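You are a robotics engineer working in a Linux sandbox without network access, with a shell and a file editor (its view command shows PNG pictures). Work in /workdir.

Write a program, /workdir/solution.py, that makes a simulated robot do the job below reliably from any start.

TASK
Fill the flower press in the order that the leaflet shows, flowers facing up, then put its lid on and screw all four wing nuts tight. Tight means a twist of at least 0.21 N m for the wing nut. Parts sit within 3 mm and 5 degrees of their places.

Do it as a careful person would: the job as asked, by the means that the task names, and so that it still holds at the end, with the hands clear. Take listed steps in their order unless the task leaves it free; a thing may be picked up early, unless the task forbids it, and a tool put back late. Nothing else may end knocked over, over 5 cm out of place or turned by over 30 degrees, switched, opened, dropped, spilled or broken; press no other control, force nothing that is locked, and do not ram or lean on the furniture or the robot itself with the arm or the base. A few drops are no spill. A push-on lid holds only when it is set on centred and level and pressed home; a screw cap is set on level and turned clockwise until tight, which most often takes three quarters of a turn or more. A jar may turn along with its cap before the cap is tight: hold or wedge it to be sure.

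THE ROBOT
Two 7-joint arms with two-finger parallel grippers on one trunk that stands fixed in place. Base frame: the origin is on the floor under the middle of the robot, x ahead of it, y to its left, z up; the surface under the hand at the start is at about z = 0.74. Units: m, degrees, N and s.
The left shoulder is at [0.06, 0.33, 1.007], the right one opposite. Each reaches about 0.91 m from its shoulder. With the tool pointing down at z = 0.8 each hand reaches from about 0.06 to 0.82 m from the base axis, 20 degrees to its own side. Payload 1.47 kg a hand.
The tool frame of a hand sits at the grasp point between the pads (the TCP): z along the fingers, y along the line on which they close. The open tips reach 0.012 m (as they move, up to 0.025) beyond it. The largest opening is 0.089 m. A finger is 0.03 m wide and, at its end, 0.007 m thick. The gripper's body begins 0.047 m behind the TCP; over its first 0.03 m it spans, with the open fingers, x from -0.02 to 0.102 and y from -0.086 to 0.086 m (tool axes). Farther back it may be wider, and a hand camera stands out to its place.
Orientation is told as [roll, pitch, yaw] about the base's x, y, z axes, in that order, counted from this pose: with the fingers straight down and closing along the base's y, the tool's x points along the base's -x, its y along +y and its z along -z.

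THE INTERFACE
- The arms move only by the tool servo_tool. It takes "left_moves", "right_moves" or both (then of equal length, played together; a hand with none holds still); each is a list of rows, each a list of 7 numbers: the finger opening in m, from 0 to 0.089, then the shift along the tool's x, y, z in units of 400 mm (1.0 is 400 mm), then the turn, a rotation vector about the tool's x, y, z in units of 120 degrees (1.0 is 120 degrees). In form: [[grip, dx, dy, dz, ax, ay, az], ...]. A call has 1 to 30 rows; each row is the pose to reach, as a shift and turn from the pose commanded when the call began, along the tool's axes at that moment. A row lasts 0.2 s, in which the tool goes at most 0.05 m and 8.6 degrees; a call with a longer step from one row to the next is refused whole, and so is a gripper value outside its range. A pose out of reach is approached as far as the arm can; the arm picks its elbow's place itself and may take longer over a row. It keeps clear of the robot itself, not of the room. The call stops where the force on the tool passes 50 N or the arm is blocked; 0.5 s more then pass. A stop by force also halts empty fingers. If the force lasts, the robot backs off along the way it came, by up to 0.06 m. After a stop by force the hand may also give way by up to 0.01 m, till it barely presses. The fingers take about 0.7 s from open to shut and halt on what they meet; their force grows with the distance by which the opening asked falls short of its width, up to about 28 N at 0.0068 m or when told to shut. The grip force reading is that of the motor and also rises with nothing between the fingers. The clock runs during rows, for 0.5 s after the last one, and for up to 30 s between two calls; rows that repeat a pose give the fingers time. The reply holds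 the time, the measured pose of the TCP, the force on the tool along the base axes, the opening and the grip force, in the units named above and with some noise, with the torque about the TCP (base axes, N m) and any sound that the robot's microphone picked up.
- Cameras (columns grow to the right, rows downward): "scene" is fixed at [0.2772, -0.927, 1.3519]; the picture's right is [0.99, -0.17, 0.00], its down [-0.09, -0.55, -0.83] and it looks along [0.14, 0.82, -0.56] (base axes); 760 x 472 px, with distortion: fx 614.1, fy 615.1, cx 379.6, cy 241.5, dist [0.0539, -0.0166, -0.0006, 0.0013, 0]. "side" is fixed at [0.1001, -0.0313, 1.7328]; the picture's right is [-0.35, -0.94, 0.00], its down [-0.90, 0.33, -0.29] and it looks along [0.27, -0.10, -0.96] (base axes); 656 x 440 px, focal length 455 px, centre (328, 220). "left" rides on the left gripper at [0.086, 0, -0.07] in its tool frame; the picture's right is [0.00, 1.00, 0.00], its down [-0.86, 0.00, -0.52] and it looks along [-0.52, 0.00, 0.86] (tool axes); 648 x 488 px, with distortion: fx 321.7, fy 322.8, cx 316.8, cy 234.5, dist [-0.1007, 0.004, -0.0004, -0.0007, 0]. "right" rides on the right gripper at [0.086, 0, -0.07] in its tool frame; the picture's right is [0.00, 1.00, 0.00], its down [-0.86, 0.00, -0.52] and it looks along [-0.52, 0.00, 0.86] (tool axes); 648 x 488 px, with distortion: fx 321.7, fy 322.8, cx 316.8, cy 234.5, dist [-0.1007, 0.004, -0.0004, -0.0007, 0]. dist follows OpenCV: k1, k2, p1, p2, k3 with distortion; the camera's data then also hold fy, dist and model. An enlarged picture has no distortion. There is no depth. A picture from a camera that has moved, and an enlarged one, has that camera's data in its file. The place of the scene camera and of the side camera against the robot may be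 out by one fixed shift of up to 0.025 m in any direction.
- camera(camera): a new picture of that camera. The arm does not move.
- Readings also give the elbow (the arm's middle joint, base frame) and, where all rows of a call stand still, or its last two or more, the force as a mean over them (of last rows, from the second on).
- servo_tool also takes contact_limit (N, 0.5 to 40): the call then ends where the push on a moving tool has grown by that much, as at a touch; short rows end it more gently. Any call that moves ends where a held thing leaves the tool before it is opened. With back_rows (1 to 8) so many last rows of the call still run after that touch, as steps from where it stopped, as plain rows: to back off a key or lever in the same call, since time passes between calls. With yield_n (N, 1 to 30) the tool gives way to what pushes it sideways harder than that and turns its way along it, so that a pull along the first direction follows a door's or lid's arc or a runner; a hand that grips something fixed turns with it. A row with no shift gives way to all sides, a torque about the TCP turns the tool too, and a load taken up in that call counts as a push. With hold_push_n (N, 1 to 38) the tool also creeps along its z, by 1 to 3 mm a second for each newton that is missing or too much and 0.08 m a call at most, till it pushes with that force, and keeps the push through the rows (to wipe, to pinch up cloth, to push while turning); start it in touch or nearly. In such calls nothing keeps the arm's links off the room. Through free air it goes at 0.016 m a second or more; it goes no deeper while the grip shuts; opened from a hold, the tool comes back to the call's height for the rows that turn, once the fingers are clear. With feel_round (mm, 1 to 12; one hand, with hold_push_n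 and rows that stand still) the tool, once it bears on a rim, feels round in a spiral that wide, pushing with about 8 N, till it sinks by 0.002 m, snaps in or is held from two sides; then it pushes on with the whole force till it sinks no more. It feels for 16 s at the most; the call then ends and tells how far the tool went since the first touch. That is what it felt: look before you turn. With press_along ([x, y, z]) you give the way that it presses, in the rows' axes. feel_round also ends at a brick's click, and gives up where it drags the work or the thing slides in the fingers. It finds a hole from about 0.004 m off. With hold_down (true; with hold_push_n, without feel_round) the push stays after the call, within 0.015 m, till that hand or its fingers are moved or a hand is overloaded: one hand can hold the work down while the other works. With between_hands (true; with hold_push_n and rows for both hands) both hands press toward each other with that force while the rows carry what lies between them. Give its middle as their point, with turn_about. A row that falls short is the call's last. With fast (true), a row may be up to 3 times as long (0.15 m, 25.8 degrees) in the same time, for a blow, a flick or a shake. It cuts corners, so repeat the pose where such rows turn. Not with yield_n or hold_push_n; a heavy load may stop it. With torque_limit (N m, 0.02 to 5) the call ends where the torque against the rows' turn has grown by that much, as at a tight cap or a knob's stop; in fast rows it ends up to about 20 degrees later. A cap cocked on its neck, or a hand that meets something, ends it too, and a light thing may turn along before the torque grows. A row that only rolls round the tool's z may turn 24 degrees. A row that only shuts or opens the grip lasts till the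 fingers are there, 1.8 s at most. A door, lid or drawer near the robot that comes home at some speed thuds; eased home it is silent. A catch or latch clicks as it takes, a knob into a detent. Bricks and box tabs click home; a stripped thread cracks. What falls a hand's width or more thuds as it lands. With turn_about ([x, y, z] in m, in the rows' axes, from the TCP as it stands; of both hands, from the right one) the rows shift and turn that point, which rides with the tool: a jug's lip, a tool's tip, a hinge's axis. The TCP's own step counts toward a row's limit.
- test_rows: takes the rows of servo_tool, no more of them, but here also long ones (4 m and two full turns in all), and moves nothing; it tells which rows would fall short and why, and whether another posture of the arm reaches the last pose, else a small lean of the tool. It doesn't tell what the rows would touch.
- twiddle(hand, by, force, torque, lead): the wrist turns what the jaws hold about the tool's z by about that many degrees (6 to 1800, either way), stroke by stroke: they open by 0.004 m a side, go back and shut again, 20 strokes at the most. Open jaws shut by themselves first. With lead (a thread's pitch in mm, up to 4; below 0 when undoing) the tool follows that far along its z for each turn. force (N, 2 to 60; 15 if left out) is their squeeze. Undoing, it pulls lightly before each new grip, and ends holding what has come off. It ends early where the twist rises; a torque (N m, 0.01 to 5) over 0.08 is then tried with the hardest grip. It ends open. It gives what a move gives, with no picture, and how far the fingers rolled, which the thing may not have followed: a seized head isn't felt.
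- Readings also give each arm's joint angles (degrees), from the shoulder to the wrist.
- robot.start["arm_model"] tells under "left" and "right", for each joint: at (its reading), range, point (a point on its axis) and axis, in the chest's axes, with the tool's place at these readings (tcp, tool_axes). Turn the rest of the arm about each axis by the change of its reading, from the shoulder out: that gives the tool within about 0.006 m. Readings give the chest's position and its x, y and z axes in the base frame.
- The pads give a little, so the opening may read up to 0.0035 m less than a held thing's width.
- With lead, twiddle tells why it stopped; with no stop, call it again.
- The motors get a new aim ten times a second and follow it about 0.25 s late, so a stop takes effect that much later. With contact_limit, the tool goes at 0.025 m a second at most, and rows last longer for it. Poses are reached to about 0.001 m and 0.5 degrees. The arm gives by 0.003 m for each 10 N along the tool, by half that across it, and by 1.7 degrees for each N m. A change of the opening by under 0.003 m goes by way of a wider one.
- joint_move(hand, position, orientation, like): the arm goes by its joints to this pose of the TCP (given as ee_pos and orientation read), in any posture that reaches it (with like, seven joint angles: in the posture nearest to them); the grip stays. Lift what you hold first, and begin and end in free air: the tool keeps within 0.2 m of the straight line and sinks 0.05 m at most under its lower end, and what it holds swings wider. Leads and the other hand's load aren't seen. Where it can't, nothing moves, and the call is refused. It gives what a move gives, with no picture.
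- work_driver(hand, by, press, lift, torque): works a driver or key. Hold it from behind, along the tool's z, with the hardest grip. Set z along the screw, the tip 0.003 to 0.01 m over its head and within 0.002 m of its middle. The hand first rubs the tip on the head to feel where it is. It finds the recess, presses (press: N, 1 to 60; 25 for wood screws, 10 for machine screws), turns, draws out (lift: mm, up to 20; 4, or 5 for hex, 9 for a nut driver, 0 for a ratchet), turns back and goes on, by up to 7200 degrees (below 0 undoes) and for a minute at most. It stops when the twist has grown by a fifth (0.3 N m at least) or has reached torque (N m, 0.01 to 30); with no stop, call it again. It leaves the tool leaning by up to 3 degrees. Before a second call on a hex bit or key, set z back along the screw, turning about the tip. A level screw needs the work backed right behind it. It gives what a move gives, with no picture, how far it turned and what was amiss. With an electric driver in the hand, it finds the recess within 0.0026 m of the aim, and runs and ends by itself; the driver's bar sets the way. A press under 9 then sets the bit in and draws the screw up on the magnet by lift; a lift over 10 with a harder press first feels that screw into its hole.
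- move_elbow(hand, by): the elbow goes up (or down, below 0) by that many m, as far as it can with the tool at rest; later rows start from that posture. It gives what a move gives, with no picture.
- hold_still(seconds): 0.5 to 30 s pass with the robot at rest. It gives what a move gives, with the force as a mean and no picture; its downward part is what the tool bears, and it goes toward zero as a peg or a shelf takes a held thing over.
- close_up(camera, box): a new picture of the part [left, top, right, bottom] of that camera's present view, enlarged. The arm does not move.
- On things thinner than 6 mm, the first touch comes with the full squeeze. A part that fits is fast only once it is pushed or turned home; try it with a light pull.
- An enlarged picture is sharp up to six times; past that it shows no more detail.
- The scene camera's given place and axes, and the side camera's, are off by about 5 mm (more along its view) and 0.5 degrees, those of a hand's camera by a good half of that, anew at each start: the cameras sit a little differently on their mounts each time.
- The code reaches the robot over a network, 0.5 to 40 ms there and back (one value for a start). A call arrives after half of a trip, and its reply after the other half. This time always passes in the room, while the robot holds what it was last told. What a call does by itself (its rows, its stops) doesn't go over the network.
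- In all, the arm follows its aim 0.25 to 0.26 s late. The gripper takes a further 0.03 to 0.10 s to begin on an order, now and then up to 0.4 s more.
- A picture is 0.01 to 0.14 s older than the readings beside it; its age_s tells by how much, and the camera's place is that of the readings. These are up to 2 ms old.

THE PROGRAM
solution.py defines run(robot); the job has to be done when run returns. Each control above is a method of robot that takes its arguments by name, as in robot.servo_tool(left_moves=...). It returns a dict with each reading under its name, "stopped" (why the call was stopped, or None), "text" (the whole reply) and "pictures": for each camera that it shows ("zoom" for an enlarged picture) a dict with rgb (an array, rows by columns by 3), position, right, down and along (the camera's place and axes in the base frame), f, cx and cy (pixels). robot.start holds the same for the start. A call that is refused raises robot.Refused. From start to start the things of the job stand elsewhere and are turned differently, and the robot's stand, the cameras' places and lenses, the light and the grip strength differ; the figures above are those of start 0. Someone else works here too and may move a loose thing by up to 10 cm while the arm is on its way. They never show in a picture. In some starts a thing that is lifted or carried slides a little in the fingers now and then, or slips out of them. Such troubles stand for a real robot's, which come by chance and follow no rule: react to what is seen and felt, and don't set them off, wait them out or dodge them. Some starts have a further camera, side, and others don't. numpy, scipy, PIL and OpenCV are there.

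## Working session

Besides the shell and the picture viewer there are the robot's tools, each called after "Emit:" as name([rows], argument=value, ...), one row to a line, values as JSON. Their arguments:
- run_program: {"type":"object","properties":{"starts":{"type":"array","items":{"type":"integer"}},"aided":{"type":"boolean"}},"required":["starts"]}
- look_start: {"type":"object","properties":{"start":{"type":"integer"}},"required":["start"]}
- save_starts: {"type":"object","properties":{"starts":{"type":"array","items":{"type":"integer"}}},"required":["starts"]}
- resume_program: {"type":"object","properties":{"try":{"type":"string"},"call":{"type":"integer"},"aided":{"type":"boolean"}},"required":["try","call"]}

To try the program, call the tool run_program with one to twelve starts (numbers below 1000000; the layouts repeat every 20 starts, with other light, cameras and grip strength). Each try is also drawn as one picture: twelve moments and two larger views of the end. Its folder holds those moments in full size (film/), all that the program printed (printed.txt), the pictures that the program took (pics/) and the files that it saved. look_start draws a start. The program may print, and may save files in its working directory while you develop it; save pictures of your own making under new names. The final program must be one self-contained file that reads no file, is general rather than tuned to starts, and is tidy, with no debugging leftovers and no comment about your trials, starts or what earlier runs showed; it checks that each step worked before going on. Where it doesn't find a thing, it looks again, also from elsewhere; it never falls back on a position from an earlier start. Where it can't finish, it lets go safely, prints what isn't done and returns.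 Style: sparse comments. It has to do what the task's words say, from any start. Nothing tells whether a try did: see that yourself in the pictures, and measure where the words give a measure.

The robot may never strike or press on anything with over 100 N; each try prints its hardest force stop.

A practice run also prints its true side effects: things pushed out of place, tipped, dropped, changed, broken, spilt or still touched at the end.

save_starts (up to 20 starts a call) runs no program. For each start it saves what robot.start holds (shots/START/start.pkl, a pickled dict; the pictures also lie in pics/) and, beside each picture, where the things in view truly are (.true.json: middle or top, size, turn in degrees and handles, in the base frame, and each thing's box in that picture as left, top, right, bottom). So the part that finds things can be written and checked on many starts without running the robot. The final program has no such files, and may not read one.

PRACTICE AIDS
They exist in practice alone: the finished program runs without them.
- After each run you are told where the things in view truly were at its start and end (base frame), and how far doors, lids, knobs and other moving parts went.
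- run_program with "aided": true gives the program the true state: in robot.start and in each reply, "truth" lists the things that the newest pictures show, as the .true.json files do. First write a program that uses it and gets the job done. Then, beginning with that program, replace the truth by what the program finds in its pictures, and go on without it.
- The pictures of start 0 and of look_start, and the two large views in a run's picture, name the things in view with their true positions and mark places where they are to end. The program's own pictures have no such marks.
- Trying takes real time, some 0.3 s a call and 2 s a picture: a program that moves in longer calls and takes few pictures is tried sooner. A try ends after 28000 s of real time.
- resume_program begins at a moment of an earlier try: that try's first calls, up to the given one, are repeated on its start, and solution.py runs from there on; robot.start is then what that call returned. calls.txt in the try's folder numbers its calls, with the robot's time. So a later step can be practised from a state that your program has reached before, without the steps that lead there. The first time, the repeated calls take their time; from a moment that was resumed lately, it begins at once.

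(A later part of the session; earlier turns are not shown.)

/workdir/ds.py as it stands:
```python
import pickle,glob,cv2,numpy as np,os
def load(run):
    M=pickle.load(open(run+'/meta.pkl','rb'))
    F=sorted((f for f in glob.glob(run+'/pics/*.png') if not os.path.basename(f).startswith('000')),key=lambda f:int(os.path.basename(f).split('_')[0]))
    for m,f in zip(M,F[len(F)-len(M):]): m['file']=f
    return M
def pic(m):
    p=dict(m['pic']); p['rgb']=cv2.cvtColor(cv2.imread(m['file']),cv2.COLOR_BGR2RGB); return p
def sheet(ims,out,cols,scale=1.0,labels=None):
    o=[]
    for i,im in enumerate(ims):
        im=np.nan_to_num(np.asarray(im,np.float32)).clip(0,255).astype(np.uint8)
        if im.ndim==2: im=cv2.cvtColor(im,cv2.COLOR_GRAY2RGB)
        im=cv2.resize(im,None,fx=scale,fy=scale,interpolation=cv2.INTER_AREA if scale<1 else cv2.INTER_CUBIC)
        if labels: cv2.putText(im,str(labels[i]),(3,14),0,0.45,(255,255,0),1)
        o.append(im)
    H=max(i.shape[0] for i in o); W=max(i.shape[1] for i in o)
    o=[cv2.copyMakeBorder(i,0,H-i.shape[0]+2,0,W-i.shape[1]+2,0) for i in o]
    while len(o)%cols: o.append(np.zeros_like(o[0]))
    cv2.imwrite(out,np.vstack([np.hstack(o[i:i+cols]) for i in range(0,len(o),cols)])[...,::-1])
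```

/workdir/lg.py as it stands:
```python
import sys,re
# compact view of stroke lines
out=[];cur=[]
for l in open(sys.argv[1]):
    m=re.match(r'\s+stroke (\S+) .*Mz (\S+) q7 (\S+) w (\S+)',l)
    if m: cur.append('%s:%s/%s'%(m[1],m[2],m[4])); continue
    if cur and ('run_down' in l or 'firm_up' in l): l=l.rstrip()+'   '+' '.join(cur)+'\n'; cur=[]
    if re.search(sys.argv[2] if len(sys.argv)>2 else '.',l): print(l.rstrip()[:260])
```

View /workdir/runs/025_start67/film.png

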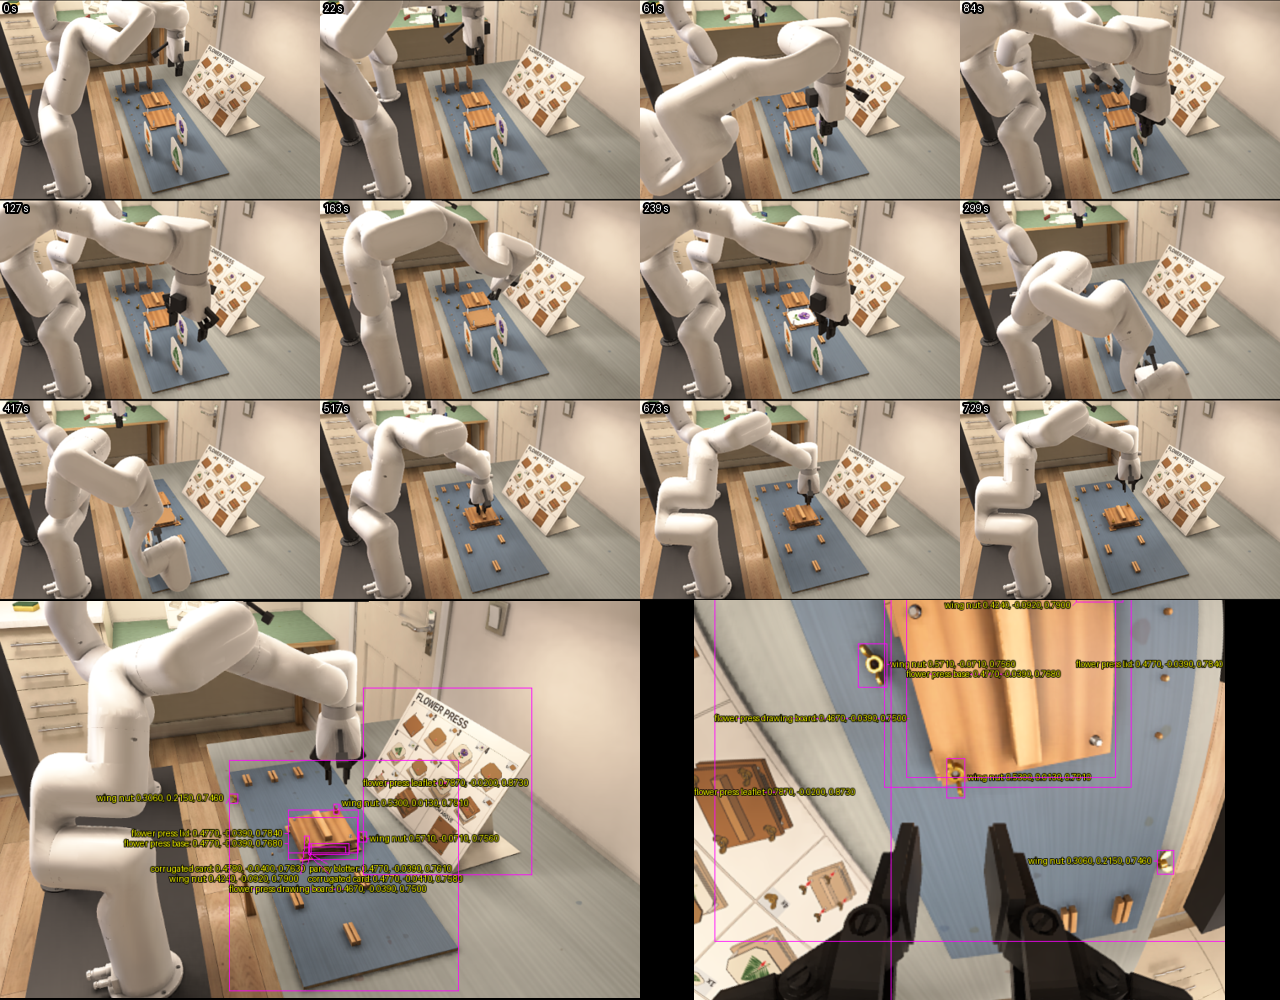

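```bash
cd /workdir; for s in 61 70; do echo == $s; python3 lg.py runs/025_start$s/log.txt | tail -16 | cut -c1-260; done; echo == 68;  python3 lg.py runs/025_start68/log.txt | sed -n '/find_lid\|take_lid/,$p' | grep -v "fit_nut\|settle\|fly\|press z" | cut -c1-230 | head -75
```

```text
== 61
   TRUTH [0.63, -0.085, 0.768] -90.0 pans 1,1,4 y-91 t0 | card 3,1,72 y-90 t24 | card 1,-2,1 y-91 t0
 #117 t241 lay_sheet (left P(7.2,0.0,71.5|-89.8,6.4,6.4) 0.003) -> None
     fly left t246 [-27 -18  -1 119   0  79 -58] err 0.8
  #122 t250 overhead (right) -> view
 #122 t250 see_top (right card) -> P(-0.4,-0.8,0.0|0.0,0.0,-0.7)
   TRUTH [0.63, -0.085, 0.768] -90.0 pans 0,-1,4 y-91 t0 | card -1,-1,6 y-91 t0 | card 1,-2,1 y-91 t0
#122 t250 add_sheet (card 2) -> None
  #124 t255 find_sheet (fern 1) -> (right P(590.8,-399.3,808.7|-0.2,-90.0,-0.2))
  #124 t255 sheet_grip (right P(590.8,-399.3,808.7|-0.2,-90.0,-0.2)) -> P(590.5,-469.7,817.8|-85.3,-85.0,-57.6)
     fly right t260 [ -66   51   50   70   26   99 -110] err 1.1
 #131 t270 take_sheet (fern 1) -> (right P(17.2,0.0,68.6|88.8,17.2,-17.2))
  #132 t272 stopped in row 11 (right hand): the held thing left the tool ['heard: thud']
TROUBLE in lay_sheet the right arm did not get through: stopped in row 11 (right hand): the held thing left the tool; the commanded pose is now the measured one q [-27 -18  -1 119   0  79 -58] [-35  51  39  73  32  92 -40]
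TROUBLE in add_sheet the right arm did not get through: stopped in row 11 (right hand): the held thing left the tool; the commanded pose is now the measured one q [-27 -18  -1 119   0  79 -58] [-35  51  39  73  32  92 -40]
#132 t272 let_go () -> None
END t272 real 463 calls 132
== 70
  #124 t259 overhead (right) -> view
 #124 t259 see_top (right card) -> P(0.3,-0.2,0.0|0.0,0.0,-0.3)
   TRUTH [0.63, -0.185, 0.768] -90.0 pans -1,-1,4 y-91 t0 | card 0,-1,6 y-90 t0 | card -1,-2,1 y-91 t0
#124 t259 add_sheet (card 2) -> None
  #126 t264 find_sheet (fern 1) -> (right P(590.3,-500.0,808.2|-0.5,-90.0,-0.5))
  #126 t264 sheet_grip (right P(590.3,-500.0,808.2|-0.5,-90.0,-0.5)) -> P(589.5,-568.9,800.3|-91.4,-90.3,-52.8)
     fly right t268 [ -60   60   46   43   16  113 -109] err 0.3
 #133 t277 take_sheet (fern 1) -> (right P(40.8,-0.0,56.0|87.7,23.6,-23.6))
  #136 t285 see_in_hand (right P(40.8,-0.0,56.0|87.7,23.6,-23.6) 0.002) -> P(11.6,-0.0,68.7|87.8,23.4,-23.4)
   TRUTH [0.629, -0.185, 0.768] -90.0 pans 0,-1,4 y-91 t0 | card 1,-1,6 y-90 t0 | fern -32,-5,75 y-90 t25 | card 0,-2,1 y-91 t0
  #137 t286  ['right hand out of reach, approached as far as the arm can: row 1 (row 1: the arm is stretched; short by 0.018 m and 0.0 degrees)']
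TROUBLE in lay_sheet the right arm did not get through: out of reach q [   9   42   25   64   20   68 -148] [-17  84  32  22  24 118 -16]
TROUBLE in add_sheet the right arm did not get through: out of reach q [   9   42   25   64   20   68 -148] [-17  84  32  22  24 118 -16]
  #139 t291  ['right hand out of reach, approached as far as the arm can: row 8 (row 8: the arm is stretched; short by 0.006 m and 0.0 degrees)']
#142 t295 let_go () -> None
END t295 real 502 calls 142
== 68
  #214 t410 find_lid () -> P(498.8,32.2,756.4|0.0,0.0,-0.2)
 #223 t432 take_lid () -> (right P(-1.3,0.0,27.4|-127.3,127.3,-0.0) P(477.9,-136.4,781.4|0.0,0.0,-0.0))
  #226 t436 follow_slide () -> (P(-1.8,0.0,51.3|-127.2,127.2,-0.1) 0.4878)
 #228 t441 lower_lid (right P(-1.3,0.0,27.4|-127.3,127.3,-0.0) P(477.9,-136.4,781.4|0.0,0.0,-0.0)) -> None
#230 t443 add_lid () -> None
 #232 t448 overhead (right) -> view
  #247 t474 survey (0.02) -> None
   spots [[563, -272], [362, -9], [303, 87], [470, -518]]
  #251 t479 see_nut (right [ 0.5628 -0.2718  0.7544]) -> P(563.9,-273.0,748.4|0.0,0.0,39.6)
   TRUTH nut 364,-10,756 y85 t0 | nut 298,85,745 y101 t119 | nut 565,-272,756 y-139 t0 | nut 472,-520,756 y-65 t0
  #251 t479 nut_plan (P(563.9,-273.0,748.4|0.0,0.0,39.6) right) -> (right P(563.9,-273.0,782.4|61.0,-169.4,-0.0) 0.011 None)
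  #257 t493 pick_nut (right P(563.9,-273.0,782.4|61.0,-169.4,-0.0) 0.011 P(563.9,-273.0,748.4|0.0,0.0,39.6)) -> P(1.1,-0.0,33.1|0.0,-180.0,-0.0)
 #257 t493 take_nut () -> (P(1.1,-0.0,33.1|0.0,-180.0,-0.0) P(563.9,-273.0,748.4|0.0,0.0,39.6))
   HELD start_nut yaw 40 tilt 0: nut 2,2,0 y-140 t1
  #263 t506 stopped in row 6 (right hand): the force on the tool changed
 #265 t512 start_nut (P(1.1,-0.0,33.1|0.0,-180.0,-0.0) [ 0.4254 -0.1905  0.7884]) -> True
#267 t514 seat_nut ((-1 -1)) -> None
#280 t570 run_down ((-1 -1) 1440) -> None   180:0.01/2.8 180:0.08/2.8 180:0.06/2.8 180:0.02/2.8 180:0.03/2.8 180:0.05/2.8 180:0.02/2.8 180:0.04/2.8
 #282 t576 overhead (right) -> view
  #286 t581 see_nut (right [ 0.3615 -0.0088  0.7544]) -> P(363.0,-13.5,748.4|0.0,0.0,86.4)
   TRUTH nut 363,-12,756 y85 t0 | nut 298,85,745 y101 t119 | nut 424,-191,790 y-119 t0 | nut 471,-522,756 y-65 t0
  #286 t581 nut_plan (P(363.0,-13.5,748.4|0.0,0.0,86.4) right) -> (right P(363.0,-13.5,782.4|123.2,-131.2,-0.0) 0.011 None)
  #292 t595 pick_nut (right P(363.0,-13.5,782.4|123.2,-131.2,-0.0) 0.011 P(363.0,-13.5,748.4|0.0,0.0,86.4)) -> P(-0.5,-0.0,34.1|-0.0,179.9,-0.0)
 #292 t595 take_nut () -> (P(-0.5,-0.0,34.1|-0.0,179.9,-0.0) P(363.0,-13.5,748.4|0.0,0.0,86.4))
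   HELD start_nut yaw 86 tilt 0: nut 0,1,0 y86 t1
  #296 t604 stopped in row 4 (right hand): the force on the tool changed
TROUBLE in start_nut the right arm did not get through: stopped in row 4 (right hand): the force on the tool changed by as much as was asked; the commanded pose now lies on the row's line, as far along as the tool got q [-24 -18  
TROUBLE in seat_nut the right arm did not get through: stopped in row 4 (right hand): the force on the tool changed by as much as was asked; the commanded pose now lies on the row's line, as far along as the tool got q [-24 -18  -
  #297 t606 stopped in row 2 (right hand): the force on the tool changed
#299 t608 let_go () -> None
 #301 t611 overhead (right) -> view
  #305 t617 see_nut (right [0.3029 0.0866 0.7534]) -> P(304.5,85.7,750.8|98.6,-82.2,-44.4)
   TRUTH nut 533,-79,805 y-14 t22 | nut 298,85,745 y101 t119 | nut 424,-191,790 y-119 t0 | nut 471,-522,756 y-65 t0
  #305 t617 nut_plan (P(304.5,85.7,750.8|98.6,-82.2,-44.4) right) -> (right P(284.4,81.7,765.8|179.1,17.7,0.0) 0.038 P(349.3,85.6,757.8|111.2,58.3,33.1))
  #311 t629 stopped in row 3 (right hand): the force on the tool changed
  #313 t631 pick_nut (right P(284.4,81.7,765.8|179.1,17.7,0.0) 0.038 P(304.5,85.7,750.8|98.6,-82.2,-44.4)) -> P(20.0,0.0,15.0|-45.1,-45.1,81.6)
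   HELD put_nut yaw -79 tilt 122: nut 0,1,-1 y101 t118
  #316 t638 stopped in row 10 (right hand): the force on the tool change
  #318 t640 put_nut (right P(20.0,0.0,15.0|-45.1,-45.1,81.6) P(349.3,85.6,757.8|111.2,58.3,33.1) 0.038) -> None
  #323 t648 see_nut (right [0.3549 0.0819 0.7535]) -> P(349.7,85.0,758.4|108.6,58.4,32.0)
   TRUTH nut 533,-79,805 y-14 t22 | nut 356,82,753 y-125 t119 | nut 424,-191,790 y-119 t0 | nut 471,-522,756 y-65 t0
  #323 t648 nut_plan (P(349.7,85.0,758.4|108.6,58.4,32.0) right) -> (right P(367.3,72.7,775.5|-37.7,-120.4,-19.6) 0.038 P(349.3,85.6,753.7|31.5,16.9,52.2))
  #328 t661 stopped in row 3 (right hand): the force on the tool changed
  #330 t663 pick_nut (right P(367.3,72.7,775.5|-37.7,-120.4,-19.6) 0.038 P(349.7,85.0,758.4|108.6,58.4,32.0)) -> P(-1.5,0.0,27.0|-86.9,-86.9,55.9)
   HELD put_nut yaw 55 tilt 120: nut 0,0,-1 y-124 t119
  #334 t671 stopped in row 8 (right hand): the force on the tool changed
  #336 t673 put_nut (right P(-1.5,0.0,27.0|-86.9,-86.9,55.9) P(349.3,85.6,753.7|31.5,16.9,52.2) 0.038) -> None
  #340 t679 see_nut (right [0.353  0.083  0.7603]) -> P(349.5,85.0,748.4|0.0,0.0,54.1)
   TRUTH nut 533,-79,805 y-14 t22 | nut 350,86,756 y-126 t0 | nut 424,-191,790 y-119 t0 | nut 471,-522,756 y-65 t0
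  #340 t679 nut_plan (P(349.5,85.0,748.4|0.0,0.0,54.1) right) -> (right P(349.5,85.0,782.4|160.3,81.9,0.0) 0.011 None)
  #345 t690 pick_nut (right P(349.5,85.0,782.4|160.3,81.9,0.0) 0.011 P(349.5,85.0,748.4|0.0,0.0,54.1)) -> P(0.1,-0.0,34.6|180.0,0.0,0.0)
 #345 t690 take_nut () -> (P(0.1,-0.0,34.6|180.0,0.0,0.0) P(349.5,85.0,748.4|0.0,0.0,54.1))
   HELD start_nut yaw 54 tilt 1: nut 1,2,1 y-126 t1
  #349 t697 stopped in row 3 (right hand): the force on the tool changed
TROUBLE in start_nut the right arm did not get through: stopped in row 3 (right hand): the force on the tool changed by as much as was asked; the commanded pose now lies on the row's line, as far along as the tool got q [-24 -18  
TROUBLE in seat_nut the right arm did not get through: stopped in row 3 (right hand): the force on the tool changed by as much as was asked; the commanded pose now lies on the row's line, as far along as the tool got q [-24 -18  -
  #350 t698 stopped in row 2 (right hand): the force on the tool changed
#352 t700 let_go () -> None
 #354 t704 overhead (right) -> view
  #359 t712 see_nut (right [ 0.4699 -0.5183  0.7544]) -> P(469.8,-523.7,748.4|0.0,0.0,114.4)
   TRUTH nut 538,-54,795 y-17 t21 | nut 521,-60,799 y49 t77 | nut 424,-191,790 y-119 t0 | nut 471,-522,756 y-65 t0
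  #359 t712 nut_plan (P(469.8,-523.7,748.4|0.0,0.0,114.4) right) -> (right P(469.8,-523.7,782.4|151.3,-97.5,0.0) 0.011 None)
  #364 t724 pick_nut (right P(469.8,-523.7,782.4|151.3,-97.5,0.0) 0.011 P(469.8,-523.7,748.4|0.0,0.0,114.4)) -> P(0.0,-0.0,33.3|0.0,-179.8,0.0)
 #364 t724 take_nut () -> (P(0.0,-0.0,33.3|0.0,-179.8,0.0) P(469.8,-523.7,748.4|0.0,0.0,114.4))
   HELD start_nut yaw 114 tilt 0: nut 0,1,1 y-66 t1
  #368 t734 stopped in row 3 (right hand): the force on the tool changed
TROUBLE in start_nut the right arm did not get through: stopped in row 3 (right hand): the force on the tool changed by as much as was asked; the commanded pose now lies on the row's line, as far along as the tool got q [-24 -18  
TROUBLE in seat_nut the right arm did not get through: stopped in row 3 (right hand): the force on the tool changed by as much as was asked; the commanded pose now lies on the row's line, as far along as the tool got q [-24 -18  -
  #369 t735 stopped in row 2 (right hand): the force on the tool changed
#371 t737 let_go () -> None
 #373 t740 overhead (right) -> view
  #385 t762 survey (0.1) -> None
   spots [[534, -35], [499, -22]]
TROUBLE in see_nut no nut is seen where one was expected q [-25 -18  -2 119  -1  79 -57] [  -4   -9   34  147   76   17 -153]
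TROUBLE in take_nut no nut is seen where one was expected q [-25 -18  -2 119  -1  79 -57] [  -4   -9   34  147   76   17 -153]
```

View /workdir/runs/025_start68/film.png

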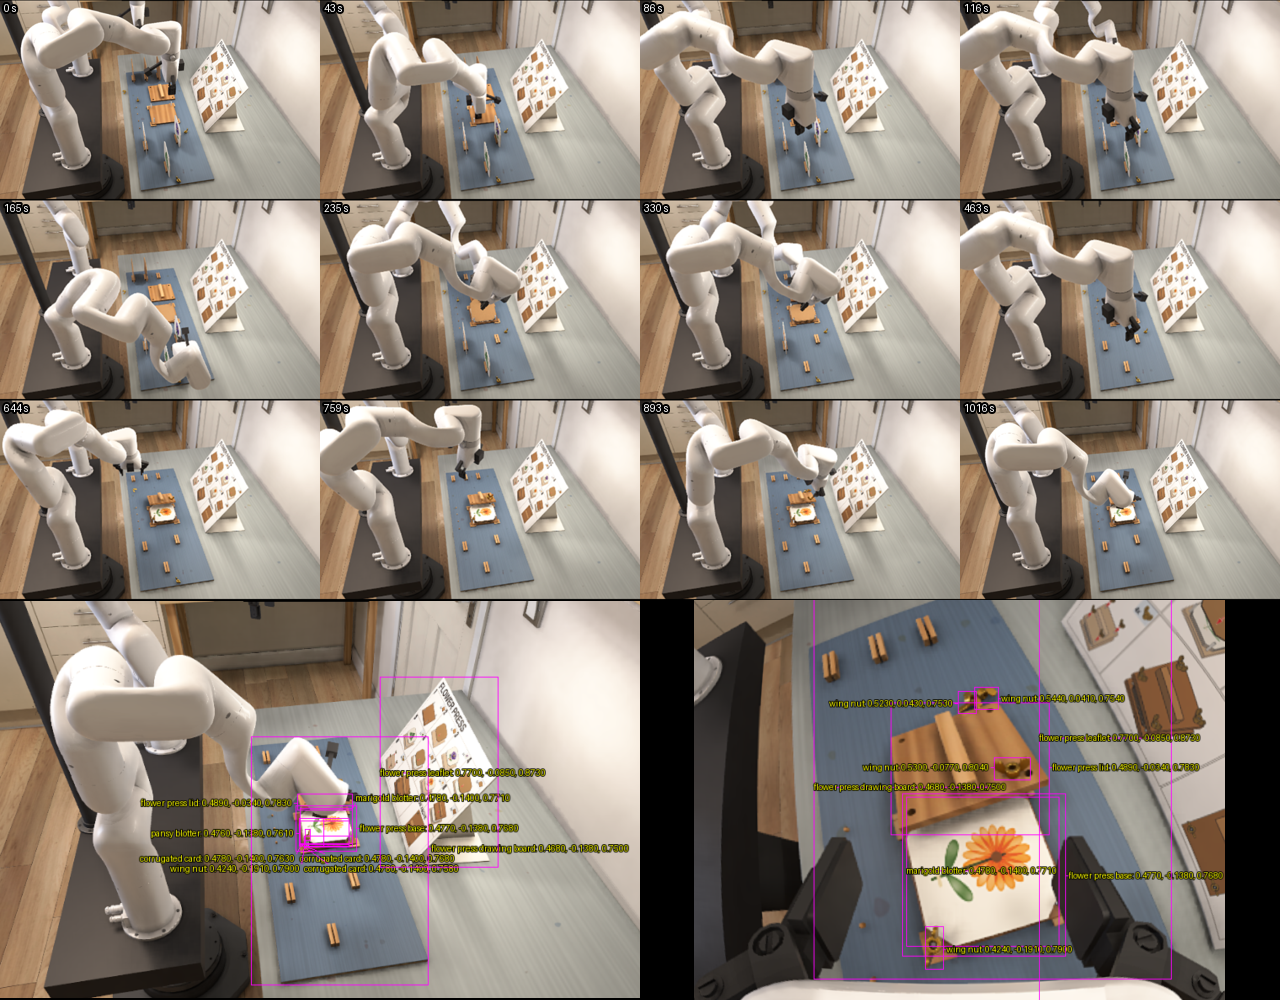

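```bash
cd /workdir; cat show.py; grep -n "#22[0-9]" runs/025_start68/log.txt | cut -c1-200; sed -n '/#223 t432/,/#232/p' runs/025_start68/log.txt | cut -c1-200; python3 show.py 025_start68 take_lid,lower_lid,overhead 3 0.6 -- 2>&1 | tail -3; ls runs/025_start68/pics | grep -E "^2[12][0-9]|^23" | head -20
```

```text
import sys; from ds import *
run,tags,cols,scale=sys.argv[1],sys.argv[2].split(','),int(sys.argv[3]),float(sys.argv[4])
M=[m for r in run.split(',') for m in load('runs/'+r) if m['tag'] in tags]
if len(sys.argv)>5: M=eval('M[%s]'%sys.argv[5])
sheet([pic(m)['rgb'] for m in M],'v/a.png',cols,scale,['%s %d'%(m['tag'],m['n']) for m in M])
93: #223 t432 take_lid () -> (right P(-1.3,0.0,27.4|-127.3,127.3,-0.0) P(477.9,-136.4,781.4|0.0,0.0,-0.0))
94:  #226 t436 follow_slide () -> (P(-1.8,0.0,51.3|-127.2,127.2,-0.1) 0.4878)
96: #228 t441 lower_lid (right P(-1.3,0.0,27.4|-127.3,127.3,-0.0) P(477.9,-136.4,781.4|0.0,0.0,-0.0)) -> None
 #223 t432 take_lid () -> (right P(-1.3,0.0,27.4|-127.3,127.3,-0.0) P(477.9,-136.4,781.4|0.0,0.0,-0.0))
  #226 t436 follow_slide () -> (P(-1.8,0.0,51.3|-127.2,127.2,-0.1) 0.4878)
     settle 1 [0.4 0.4 0.4] [  4   8  20 128  -4  44 117] F [-0.6  0.2 -1.7]
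 #228 t441 lower_lid (right P(-1.3,0.0,27.4|-127.3,127.3,-0.0) P(477.9,-136.4,781.4|0.0,0.0,-0.0)) -> None
#230 t443 add_lid () -> None
 #232 t448 overhead (right) -> view
    M[--]
        ^
SyntaxError: invalid syntax
212_zoom.json
212_zoom.png
215_zoom.json
215_zoom.png
226_zoom.json
226_zoom.png
```

```bash
cd /workdir; python3 show.py 025_start68 take_lid,lower_lid,overhead 3 0.65 "-99:" ; python3 - <<'E'
from ds import *
M=[m for m in load('runs/025_start68') if 205<m['n']<235]
sheet([pic(m)['rgb'] for m in M],'v/a.png',3,0.65,['%s %d'%(m['tag'],m['n']) for m in M])
for m in M:
    print(m['n'],m['tag'],[ (t['centre'],t['yaw'],t['tilt']) for t in m['reply'].get('truth',[]) if 'lid' in t['name']], m['reply']['right_width'])
E
```

```text
209 overhead [([0.499, 0.033, 0.76], -90.0, 0)] 0.0887
214 find_lid [([0.499, 0.033, 0.76], -90.0, 0)] 0.0887
219 take_lid [([0.499, 0.033, 0.76], -90.0, 0)] 0.0887
226 lower_lid [([0.478, -0.078, 0.817], -91.0, 0)] 0.0181
232 overhead [([0.481, -0.063, 0.792], -90.0, 30)] 0.0886
```

View /workdir/v/a.png

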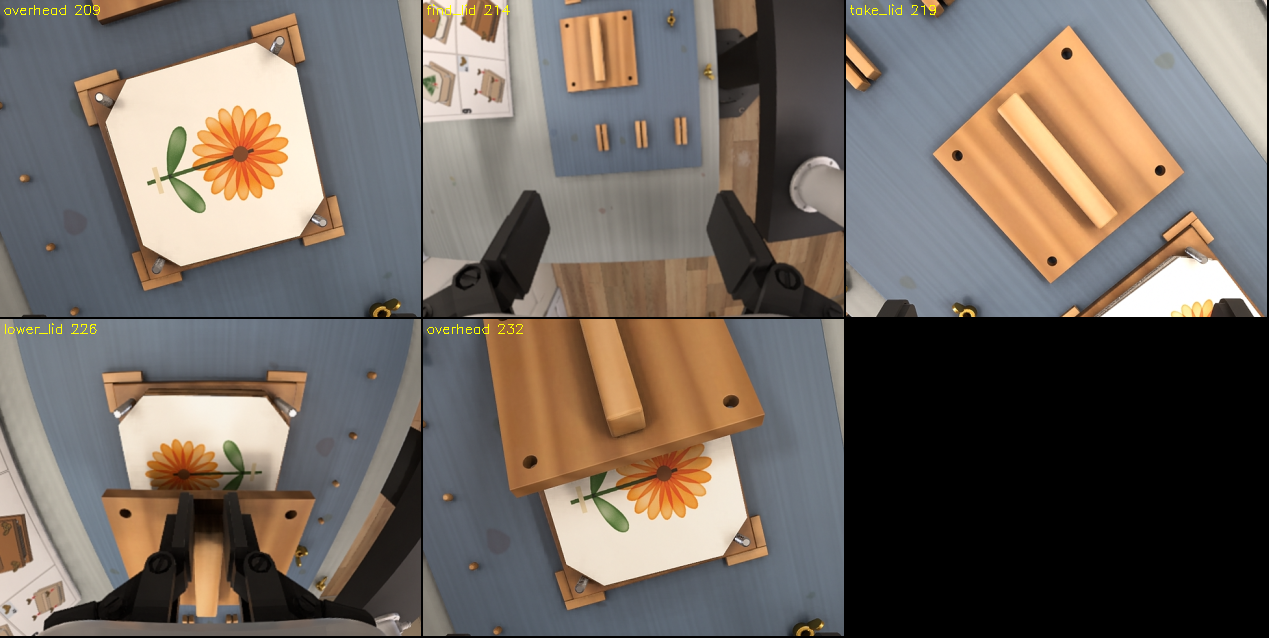

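```bash
cd /workdir; F='fit_nut\|settle\|fly\|overhead\|nut_plan\|take_nut ()\|TROUBLE in seat'; for s in 69; do echo == $s; python3 lg.py runs/025_start$s/log.txt | sed -n '/add_lid/,$p' | grep -v "$F" | cut -c1-200 | head -70; done; for s in 72 74 79; do echo == $s; python3 lg.py runs/025_start$s/log.txt | tail -7 | cut -c1-260; done
```

```text
== 69
#260 t504 add_lid () -> None
  #277 t536 survey (0.02) -> None
   spots [[345, 17], [257, 227], [350, -327], [318, 131]]
  #281 t541 see_nut (right [0.3455 0.0172 0.7542]) -> P(347.1,16.7,748.2|0.0,0.0,48.3)
   TRUTH nut 347,17,756 y-133 t0 | nut 252,229,745 y-100 t119 | nut 319,133,756 y158 t0 | nut 351,-328,756 y-168 t0
  #290 t557 pick_nut (right P(347.1,16.7,782.2|164.3,73.6,0.0) 0.011 P(347.1,16.7,748.2|0.0,0.0,48.3)) -> P(1.1,0.0,34.4|180.0,-0.0,-0.5)
   HELD start_nut yaw 48 tilt 0: nut 1,1,1 y-132 t1
  #295 t565 stopped in row 4 (right hand): the force on the tool changed
     press z 823.3 -> 823.1 xy [ 0.3771 -0.1388] F [1.4 0.2 0.3] [ 0.6 -1.2  4.3] M [0.02 0.11 0.  ]
  #297 t567 stopped in row 2 (right hand): the force on the tool changed
TROUBLE in start_nut the right arm did not get through: stopped in row 2 (right hand): the force on the tool changed by as much as was asked; the commanded pose now lies on the row's line, as far alon
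  #298 t568 stopped in row 2 (right hand): the force on the tool changed
#300 t570 let_go () -> None
  #306 t579 see_nut (right [0.2567 0.2266 0.7536]) -> P(258.3,227.8,750.7|83.9,-101.7,-55.1)
   TRUTH nut 376,-138,795 y-9 t0 | nut 252,229,745 y-100 t119 | nut 319,133,756 y158 t0 | nut 351,-328,756 y-168 t0
  #312 t591 stopped in row 3 (right hand): the force on the tool changed
  #314 t593 pick_nut (right P(238.1,231.1,765.8|179.4,-14.8,0.0) 0.038 P(258.3,227.8,750.7|83.9,-101.7,-55.1)) -> P(21.2,0.0,15.1|-45.2,-45.2,81.5)
   HELD put_nut yaw -99 tilt 122: nut 0,0,0 y-101 t118
  #317 t600 stopped in row 9 (right hand): the force on the tool changed
  #319 t602 put_nut (right P(21.2,0.0,15.1|-45.2,-45.2,81.5) P(356.6,174.8,758.0|118.0,36.1,21.8) 0.038) -> None
  #323 t608 see_nut (right [0.3605 0.1693 0.7538]) -> P(356.0,175.5,758.1|116.7,35.1,20.0)
   TRUTH nut 376,-138,795 y-9 t0 | nut 360,170,753 y33 t119 | nut 319,133,756 y158 t0 | nut 351,-328,756 y-168 t0
  #331 t622 stopped in row 3 (right hand): the force on the tool changed
  #333 t624 pick_nut (right P(367.8,157.7,775.2|-60.7,-112.9,-31.6) 0.038 P(356.0,175.5,758.1|116.7,35.1,20.0)) -> P(-1.4,-0.0,28.3|-86.7,-86.7,56.1)
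   HELD put_nut yaw 33 tilt 121: nut 1,-1,0 y33 t119
  #336 t631 stopped in row 10 (right hand): the force on the tool change
  #338 t633 put_nut (right P(-1.4,-0.0,28.3|-86.7,-86.7,56.1) P(356.6,174.8,753.5|33.7,10.1,32.5) 0.038) -> None
  #342 t640 see_nut (right [0.3591 0.171  0.7601]) -> P(304.6,157.8,748.2|0.0,0.0,29.3)
   TRUTH nut 376,-138,795 y-9 t0 | nut 306,158,756 y29 t0 | nut 319,133,756 y158 t0 | nut 351,-328,756 y-168 t0
  #347 t652 pick_nut (right P(304.6,157.8,782.2|45.6,-174.1,-0.0) 0.011 P(304.6,157.8,748.2|0.0,0.0,29.3)) -> P(-0.2,0.0,34.3|0.0,-179.8,-0.0)
   HELD start_nut yaw 29 tilt 0: nut 1,1,0 y29 t0 | nut 14,-24,-20 y158 t0
  #350 t655 stopped in row 3 (right hand): the force on the tool changed
TROUBLE in start_nut the right arm did not get through: stopped in row 3 (right hand): the force on the tool changed by as much as was asked; the commanded pose now lies on the row's line, as far alon
  #351 t656 stopped in row 2 (right hand): the force on the tool changed
#353 t658 let_go () -> None
  #360 t669 see_nut (right [ 0.3496 -0.3268  0.7542]) -> P(350.6,-328.1,748.2|0.0,0.0,12.7)
   TRUTH nut 376,-138,795 y-9 t0 | nut 376,-138,809 y-8 t0 | nut 319,133,756 y158 t0 | nut 351,-328,756 y-168 t0
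  #367 t682 pick_nut (right P(350.6,-328.1,782.2|178.9,20.0,0.0) 0.011 P(350.6,-328.1,748.2|0.0,0.0,12.7)) -> P(0.1,-0.0,34.0|-180.0,-0.0,-0.2)
   HELD start_nut yaw 13 tilt 0: nut 1,1,1 y-167 t0
  #369 t687 stopped in row 21 (right hand): the held thing left the tool
TROUBLE in start_nut the right arm did not get through: stopped in row 21 (right hand): the held thing left the tool; the commanded pose is now the measured one q [-24 -18  -3 119  -1  79 -57] [  58  
#370 t688 let_go () -> None
  #376 t696 see_nut (right [0.3185 0.1311 0.7536]) -> P(318.8,132.8,748.2|0.0,0.0,157.2)
   TRUTH nut 376,-138,795 y-8 t0 | nut 376,-136,809 y-9 t12 | nut 319,133,756 y158 t0 | nut 369,-175,756 y-40 t0
  #384 t712 pick_nut (right P(318.8,132.8,782.2|176.4,-35.6,0.0) 0.011 P(318.8,132.8,748.2|0.0,0.0,157.2)) -> P(0.8,-0.0,34.7|0.0,-179.8,-0.0)
   HELD start_nut yaw 157 tilt 0: nut 0,1,0 y157 t0
  #386 t715 stopped in row 15 (right hand): the held thing left the tool
TROUBLE in start_nut the right arm did not get through: stopped in row 15 (right hand): the held thing left the tool; the commanded pose is now the measured one q [-24 -18  -3 119  -1  79 -57] [ 60   
#388 t718 let_go () -> None
END t718 real 1150 calls 388
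== 72
     press z 819.9 -> 819.9 xy [0.4771 0.0168] F [ 0.3 -0.1  0.2] [-1.6 -0.9  4.5] M [-0.05  0.05  0.  ]
     press z 819.9 -> 818.7 xy [0.4776 0.0164] F [-1.6 -0.9  4.5] [-2.3 -1.2  4.2] M [-0.06  0.03 -0.01]
 #391 t832 start_nut (P(-0.2,0.0,33.1|0.0,179.6,-0.0) [0.4773 0.0158 0.7883]) -> True
#393 t835 seat_nut ((-1 1)) -> None
TROUBLE in run_down the right hand does not hold what it should q [-26 -18  -2 119  -1  79 -58] [ 84  36 -50 109  35  51 116]   180:0.01/2.8 180:0.02/2.8 180:0.03/2.8 180:0.05/2.8 180:0.02/2.8 180:0.04/2.8 180:-0.03/2.8
#408 t895 let_go () -> None
END t895 real 1585 calls 408
== 74
#426 t925 seat_nut ((-1 1)) -> None
#440 t984 run_down ((-1 1) 1440) -> None   180:0.02/2.9 180:0.05/2.9 180:0.03/2.9 180:0.01/2.9 180:0.03/2.9 180:0.01/2.9 180:0.05/2.9 179:0.03/2.9
  #444 t994 stopped in row 13 (right hand): the torque grew by the amoun
REFUSED servo_tool row 1 steps farther than a row can; nothing moved
  #445 t995 stopped in row 2 (right hand): the force on the tool changed
#447 t998 let_go () -> None
END t998 real 1772 calls 447
== 79
     press z 820.3 -> 820.3 xy [ 0.6328 -0.0828] F [ 1.6  2.3 -1.2] [0.2 2.1 3.3] M [ 0.05  0.01 -0.01]
     press z 820.3 -> 819.5 xy [ 0.6328 -0.0827] F [0.2 2.1 3.3] [-1.1  1.7  4.8] M [ 0.13 -0.01  0.03]
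 #330 t679 start_nut (P(0.3,0.0,34.1|-0.0,-179.8,-0.0) [ 0.6321 -0.0828  0.7882]) -> True
#333 t683 seat_nut ((1 1)) -> None
TROUBLE in run_down the right hand does not hold what it should q [-26 -18  -1 119   0  79 -58] [ 50  44 -36  89  29  57 123]   180:0.04/2.9 180:0.02/2.9 180:0.0/2.9 180:0.02/2.9 179:0.06/2.9
#346 t730 let_go () -> None
END t730 real 1207 calls 346
```

```bash
cd /workdir; F='fit_nut\|settle\|fly\|nut_plan\|take_nut ()\|TROUBLE in seat\|pick_nut'; for s in 73; do echo == $s; python3 lg.py runs/025_start$s/log.txt | sed -n '/add_lid/,$p' | grep -v "$F" | cut -c1-200 | head -60; done
```

```text
== 73
#226 t442 add_lid () -> None
 #228 t446 overhead (right) -> view
  #242 t468 survey (0.02) -> None
   spots [[485, -108], [579, -280], [412, -260], [701, 47]]
  #247 t475 see_nut (right [ 0.4855 -0.1078  0.7545]) -> P(485.3,-108.6,748.5|0.0,0.0,35.8)
   TRUTH nut 704,48,756 y-5 t0 | nut 485,-108,756 y-145 t0 | nut 578,-281,756 y151 t0 | nut 411,-267,748 y-118 t0
   HELD start_nut yaw 36 tilt 0: nut 0,1,0 y-144 t1
  #259 t496 stopped in row 8 (right hand): the force on the tool changed
     press z 820.7 -> 820.7 xy [ 0.5263 -0.1391] F [0.  0.3 0.2] [-1.4 -1.2  4.2] M [-0.01  0.14 -0.01]
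     press z 820.7 -> 819.7 xy [ 0.5266 -0.1395] F [-1.4 -1.2  4.2] [-1.5 -2.1  3.8] M [-0.02  0.    0.04]
 #261 t502 start_nut (P(-0.2,0.0,34.0|-180.0,0.0,-0.2) [ 0.5264 -0.139   0.7885]) -> True
#263 t505 seat_nut ((-1 -1)) -> None
#275 t554 run_down ((-1 -1) 1440) -> None   180:0.0/2.8 180:0.04/2.8 180:0.03/2.8 180:0.04/2.8 180:-0.07/2.8 180:0.01/2.8 180:0.06/2.8 180:-0.05/2.8
 #277 t559 overhead (right) -> view
  #281 t564 see_nut (right [ 0.5788 -0.2802  0.7545]) -> P(578.7,-281.5,748.5|0.0,0.0,151.7)
   TRUTH nut 704,48,756 y-5 t0 | nut 527,-139,790 y62 t0 | nut 578,-281,756 y151 t0 | nut 411,-267,748 y-118 t0
   HELD start_nut yaw 152 tilt 0: nut 0,1,0 y152 t1
  #293 t589 stopped in row 8 (right hand): the force on the tool changed
     press z 821.1 -> 821.1 xy [ 0.6328 -0.0334] F [0.1 0.5 0.6] [-0.7  1.   3.1] M [ 0.02  0.1  -0.03]
     press z 821.1 -> 820.3 xy [ 0.6331 -0.0331] F [-0.7  1.   3.1] [-2.6 -0.1  3.4] M [0.01 0.01 0.03]
 #295 t595 start_nut (P(0.3,0.0,34.6|0.0,-180.0,-0.0) [ 0.6326 -0.0331  0.7885]) -> True
#297 t598 seat_nut ((1 1)) -> None
#309 t647 run_down ((1 1) 1440) -> None   180:0.03/2.9 180:0.01/2.9 180:-0.03/2.9 180:-0.03/2.9 180:-0.05/2.9 180:-0.01/2.9 180:0.01/2.9 180:-0.02/2.9
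 #311 t653 overhead (right) -> view
  #315 t659 see_nut (right [ 0.4118 -0.2605  0.7545]) -> P(410.9,-267.9,740.5|0.0,0.0,61.4)
   TRUTH nut 704,47,756 y-5 t0 | nut 526,-138,790 y62 t0 | nut 633,-32,790 y68 t0 | nut 411,-267,748 y-118 t0
   HELD start_nut yaw 62 tilt 0: nut 0,0,0 y-118 t0
  #327 t686 stopped in row 8 (right hand): the force on the tool changed
     press z 821.1 -> 821.1 xy [ 0.6322 -0.1385] F [-0.7  0.7  0.6] [-1.3 -0.8  2.7] M [-0.02 -0.08  0.04]
     press z 821.1 -> 820.2 xy [ 0.6325 -0.1391] F [-1.3 -0.8  2.7] [-1.2 -0.5  4.5] M [0.04 0.   0.03]
 #329 t692 start_nut (P(-0.3,0.0,34.5|-0.0,-179.6,0.0) [ 0.6318 -0.1393  0.7885]) -> True
#331 t695 seat_nut ((1 -1)) -> None
#343 t744 run_down ((1 -1) 1440) -> None   180:0.01/2.8 180:-0.01/2.8 180:0.02/2.8 180:-0.01/2.8 180:-0.04/2.8 180:0.02/2.8 180:0.0/2.8 180:-0.02/2.8
 #345 t749 overhead (right) -> view
  #353 t762 see_nut (left [0.7012 0.0473 0.7545]) -> P(703.1,47.6,747.3|0.0,0.0,174.2)
   TRUTH nut 704,47,756 y-5 t0 | nut 526,-137,790 y62 t0 | nut 632,-31,790 y68 t0 | nut 632,-137,790 y-121 t0
   HELD put_nut yaw 174 tilt 1: nut 1,0,1 y-6 t0
  #362 t778 stopped in row 12 (left hand): the force on the tool changed
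  #364 t780 put_nut (left P(-0.5,-0.0,34.8|-0.0,176.1,0.0) P(548.2,34.7,747.3|0.0,0.0,174.2) 0.011) -> None
  #372 t794 see_nut (right [0.5482 0.0347 0.7553]) -> P(548.1,35.4,748.5|0.0,0.0,174.1)
   TRUTH nut 548,36,756 y-6 t0 | nut 526,-137,790 y62 t0 | nut 632,-31,790 y68 t0 | nut 632,-137,790 y-121 t0
   HELD start_nut yaw 174 tilt 0: nut 0,0,0 y-6 t0
 #384 t817 start_nut (P(0.0,0.0,34.1|-0.0,-179.8,-0.0) [ 0.5266 -0.0316  0.7885]) -> False
   HELD put_nut yaw -7 tilt 0: nut -1,1,1 y173 t0
TROUBLE in put_nut the right arm did not get through: out of reach q [-26 -18  -1 119   0  79 -57] [ 27  38  12  90 -10  53  49]
  #388 t825 stopped in row 2 (right hand): the force on the tool changed
#391 t830 let_go () -> None
 #393 t832 overhead (right) -> view
  #405 t850 survey (0.1) -> None
   spots [[568, 52], [455, 11], [495, -101], [481, -42], [570, 18]]
TROUBLE in see_nut no nut is seen where one was expected q [-25 -18  -2 119  -1  79 -57] [ -6  26  30 104  27  48 -21]
TROUBLE in take_nut no nut is seen where one was expected q [-25 -18  -2 119  -1  79 -57] [ -6  26  30 104  27  48 -21]
 #412 t863 let_go () -> None
TROUBLE in see_nut no nut is seen where one was expected q [-25 -18  -2 119  -1  79 -57] [  6  14  16 113  27  59 -21]
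TROUBLE in take_nut no nut is seen where one was expected q [-25 -18  -2 119  -1  79 -57] [  6  14  16 113  27  59 -21]
 #419 t878 let_go () -> None
TROUBLE in see_nut no nut is seen where one was expected q [-25 -18  -2 119  -1  79 -57] [   0    5   -9  140   67   60 -131]
TROUBLE in take_nut no nut is seen where one was expected q [-25 -18  -2 119  -1  79 -57] [   0    5   -9  140   67   60 -131]
 #425 t892 let_go () -> None
TROUBLE in see_nut no nut is seen where one was expected q [-25 -18  -2 119  -1  79 -57] [ 12  11   2 116  31  60 -24]
```

```bash
cd /workdir; sed -n '/#377\|#376\|#378/,/#393/p' runs/025_start73/log.txt | cut -c1-260 | head -30; sed -n '378,393p' runs/025_start73/calls.txt; python3 - <<'E'
from ds import *
M=[m for m in load('runs/025_start73') if 370<m['n']<396]
sheet([pic(m)['rgb'] for m in M],'v/a.png',3,0.65,['%s %d'%(m['tag'],m['n']) for m in M])
for m in M:
    print(m['n'],m['tag'],[ (t['name'][-4:],t['centre'],t['yaw'],t['tilt']) for t in m['reply'].get('truth',[]) if 'base' in t['name'] or 'nut' in t['name']], m['reply']['right_width'], m['reply']['right_ee_pos'])
E
```

```text
  #377 t805 pick_nut (right P(548.1,35.4,782.5|179.8,-9.3,0.0) 0.011 P(548.1,35.4,748.5|0.0,0.0,174.1)) -> P(0.0,0.0,34.1|-0.0,-179.8,-0.0)
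 #377 t805 take_nut () -> (P(0.0,0.0,34.1|-0.0,-179.8,-0.0) P(548.1,35.4,748.5|0.0,0.0,174.1))
   HELD start_nut yaw 174 tilt 0: nut 0,0,0 y-6 t0
     settle 4 [ 0.2 -0.2 -0.4] [  -8   35   47  106  -32   53 -119] F [-1.3  0.9  0.2]
 #384 t817 start_nut (P(0.0,0.0,34.1|-0.0,-179.8,-0.0) [ 0.5266 -0.0316  0.7885]) -> False
   HELD put_nut yaw -7 tilt 0: nut -1,1,1 y173 t0
TROUBLE in put_nut the right arm did not get through: out of reach q [-26 -18  -1 119   0  79 -57] [ 27  38  12  90 -10  53  49]
TROUBLE in seat_nut the right arm did not get through: out of reach q [-26 -18  -1 119   0  79 -57] [ 27  38  12  90 -10  53  49]
  #388 t825 stopped in row 2 (right hand): the force on the tool changed 
#391 t830 let_go () -> None
 #393 t832 overhead (right) -> view
378 804.6 s camera
379 810.0 s servo_tool
380 811.1 s servo_tool
381 812.2 s servo_tool
382 813.3 s servo_tool
383 814.4 s servo_tool
384 816.6 s servo_tool
385 816.6 s camera
386 822.1 s servo_tool
387 824.1 s hold_still
388 825.1 s servo_tool
389 826.5 s servo_tool
390 827.8 s servo_tool
391 829.8 s hold_still
392 832.1 s servo_tool
393 832.1 s close_up
372 see_nut [(' nut', [0.548, 0.036, 0.756], -6.0, 0), (' nut', [0.526, -0.137, 0.79], 62.0, 0), (' nut', [0.632, -0.031, 0.79], 68.0, 0), (' nut', [0.632, -0.137, 0.79], -121.0, 0), ('base', [0.579, -0.084, 0.768], -90.0, 0)] 0.0885 [0.4953, -0.0879, 0.8667]
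378 peek_start_nut [(' nut', [0.547, 0.037, 0.777], -6.0, 0), (' nut', [0.526, -0.137, 0.79], 62.0, 0), (' nut', [0.632, -0.031, 0.79], 68.0, 0), (' nut', [0.632, -0.137, 0.79], -121.0, 0), ('base', [0.579, -0.084, 0.768], -90.0, 0)] 0.0029 [0.5473, 0.0373, 0.8022]
385 peek_put_nut [(' nut', [0.526, -0.031, 0.795], 173.0, 0), (' nut', [0.527, -0.137, 0.79], 62.0, 0), (' nut', [0.632, -0.031, 0.79], 68.0, 0), (' nut', [0.633, -0.137, 0.79], -121.0, 0), ('base', [0.579, -0.084, 0.768], -90.0, 0)] 0.0029 [0.5264, -0.0314, 0.8197]
393 overhead [(' nut', [0.555, 0.036, 0.801], -8.0, 3), (' nut', [0.456, -0.001, 0.799], -8.0, 3), (' nut', [0.592, -0.063, 0.791], -2.0, 3), (' nut', [0.492, -0.1, 0.794], 169.0, 3), ('base', [0.523, -0.031, 0.773], -160.0, 3)] 0.0888 [0.5325, -0.1183, 0.9315]
```

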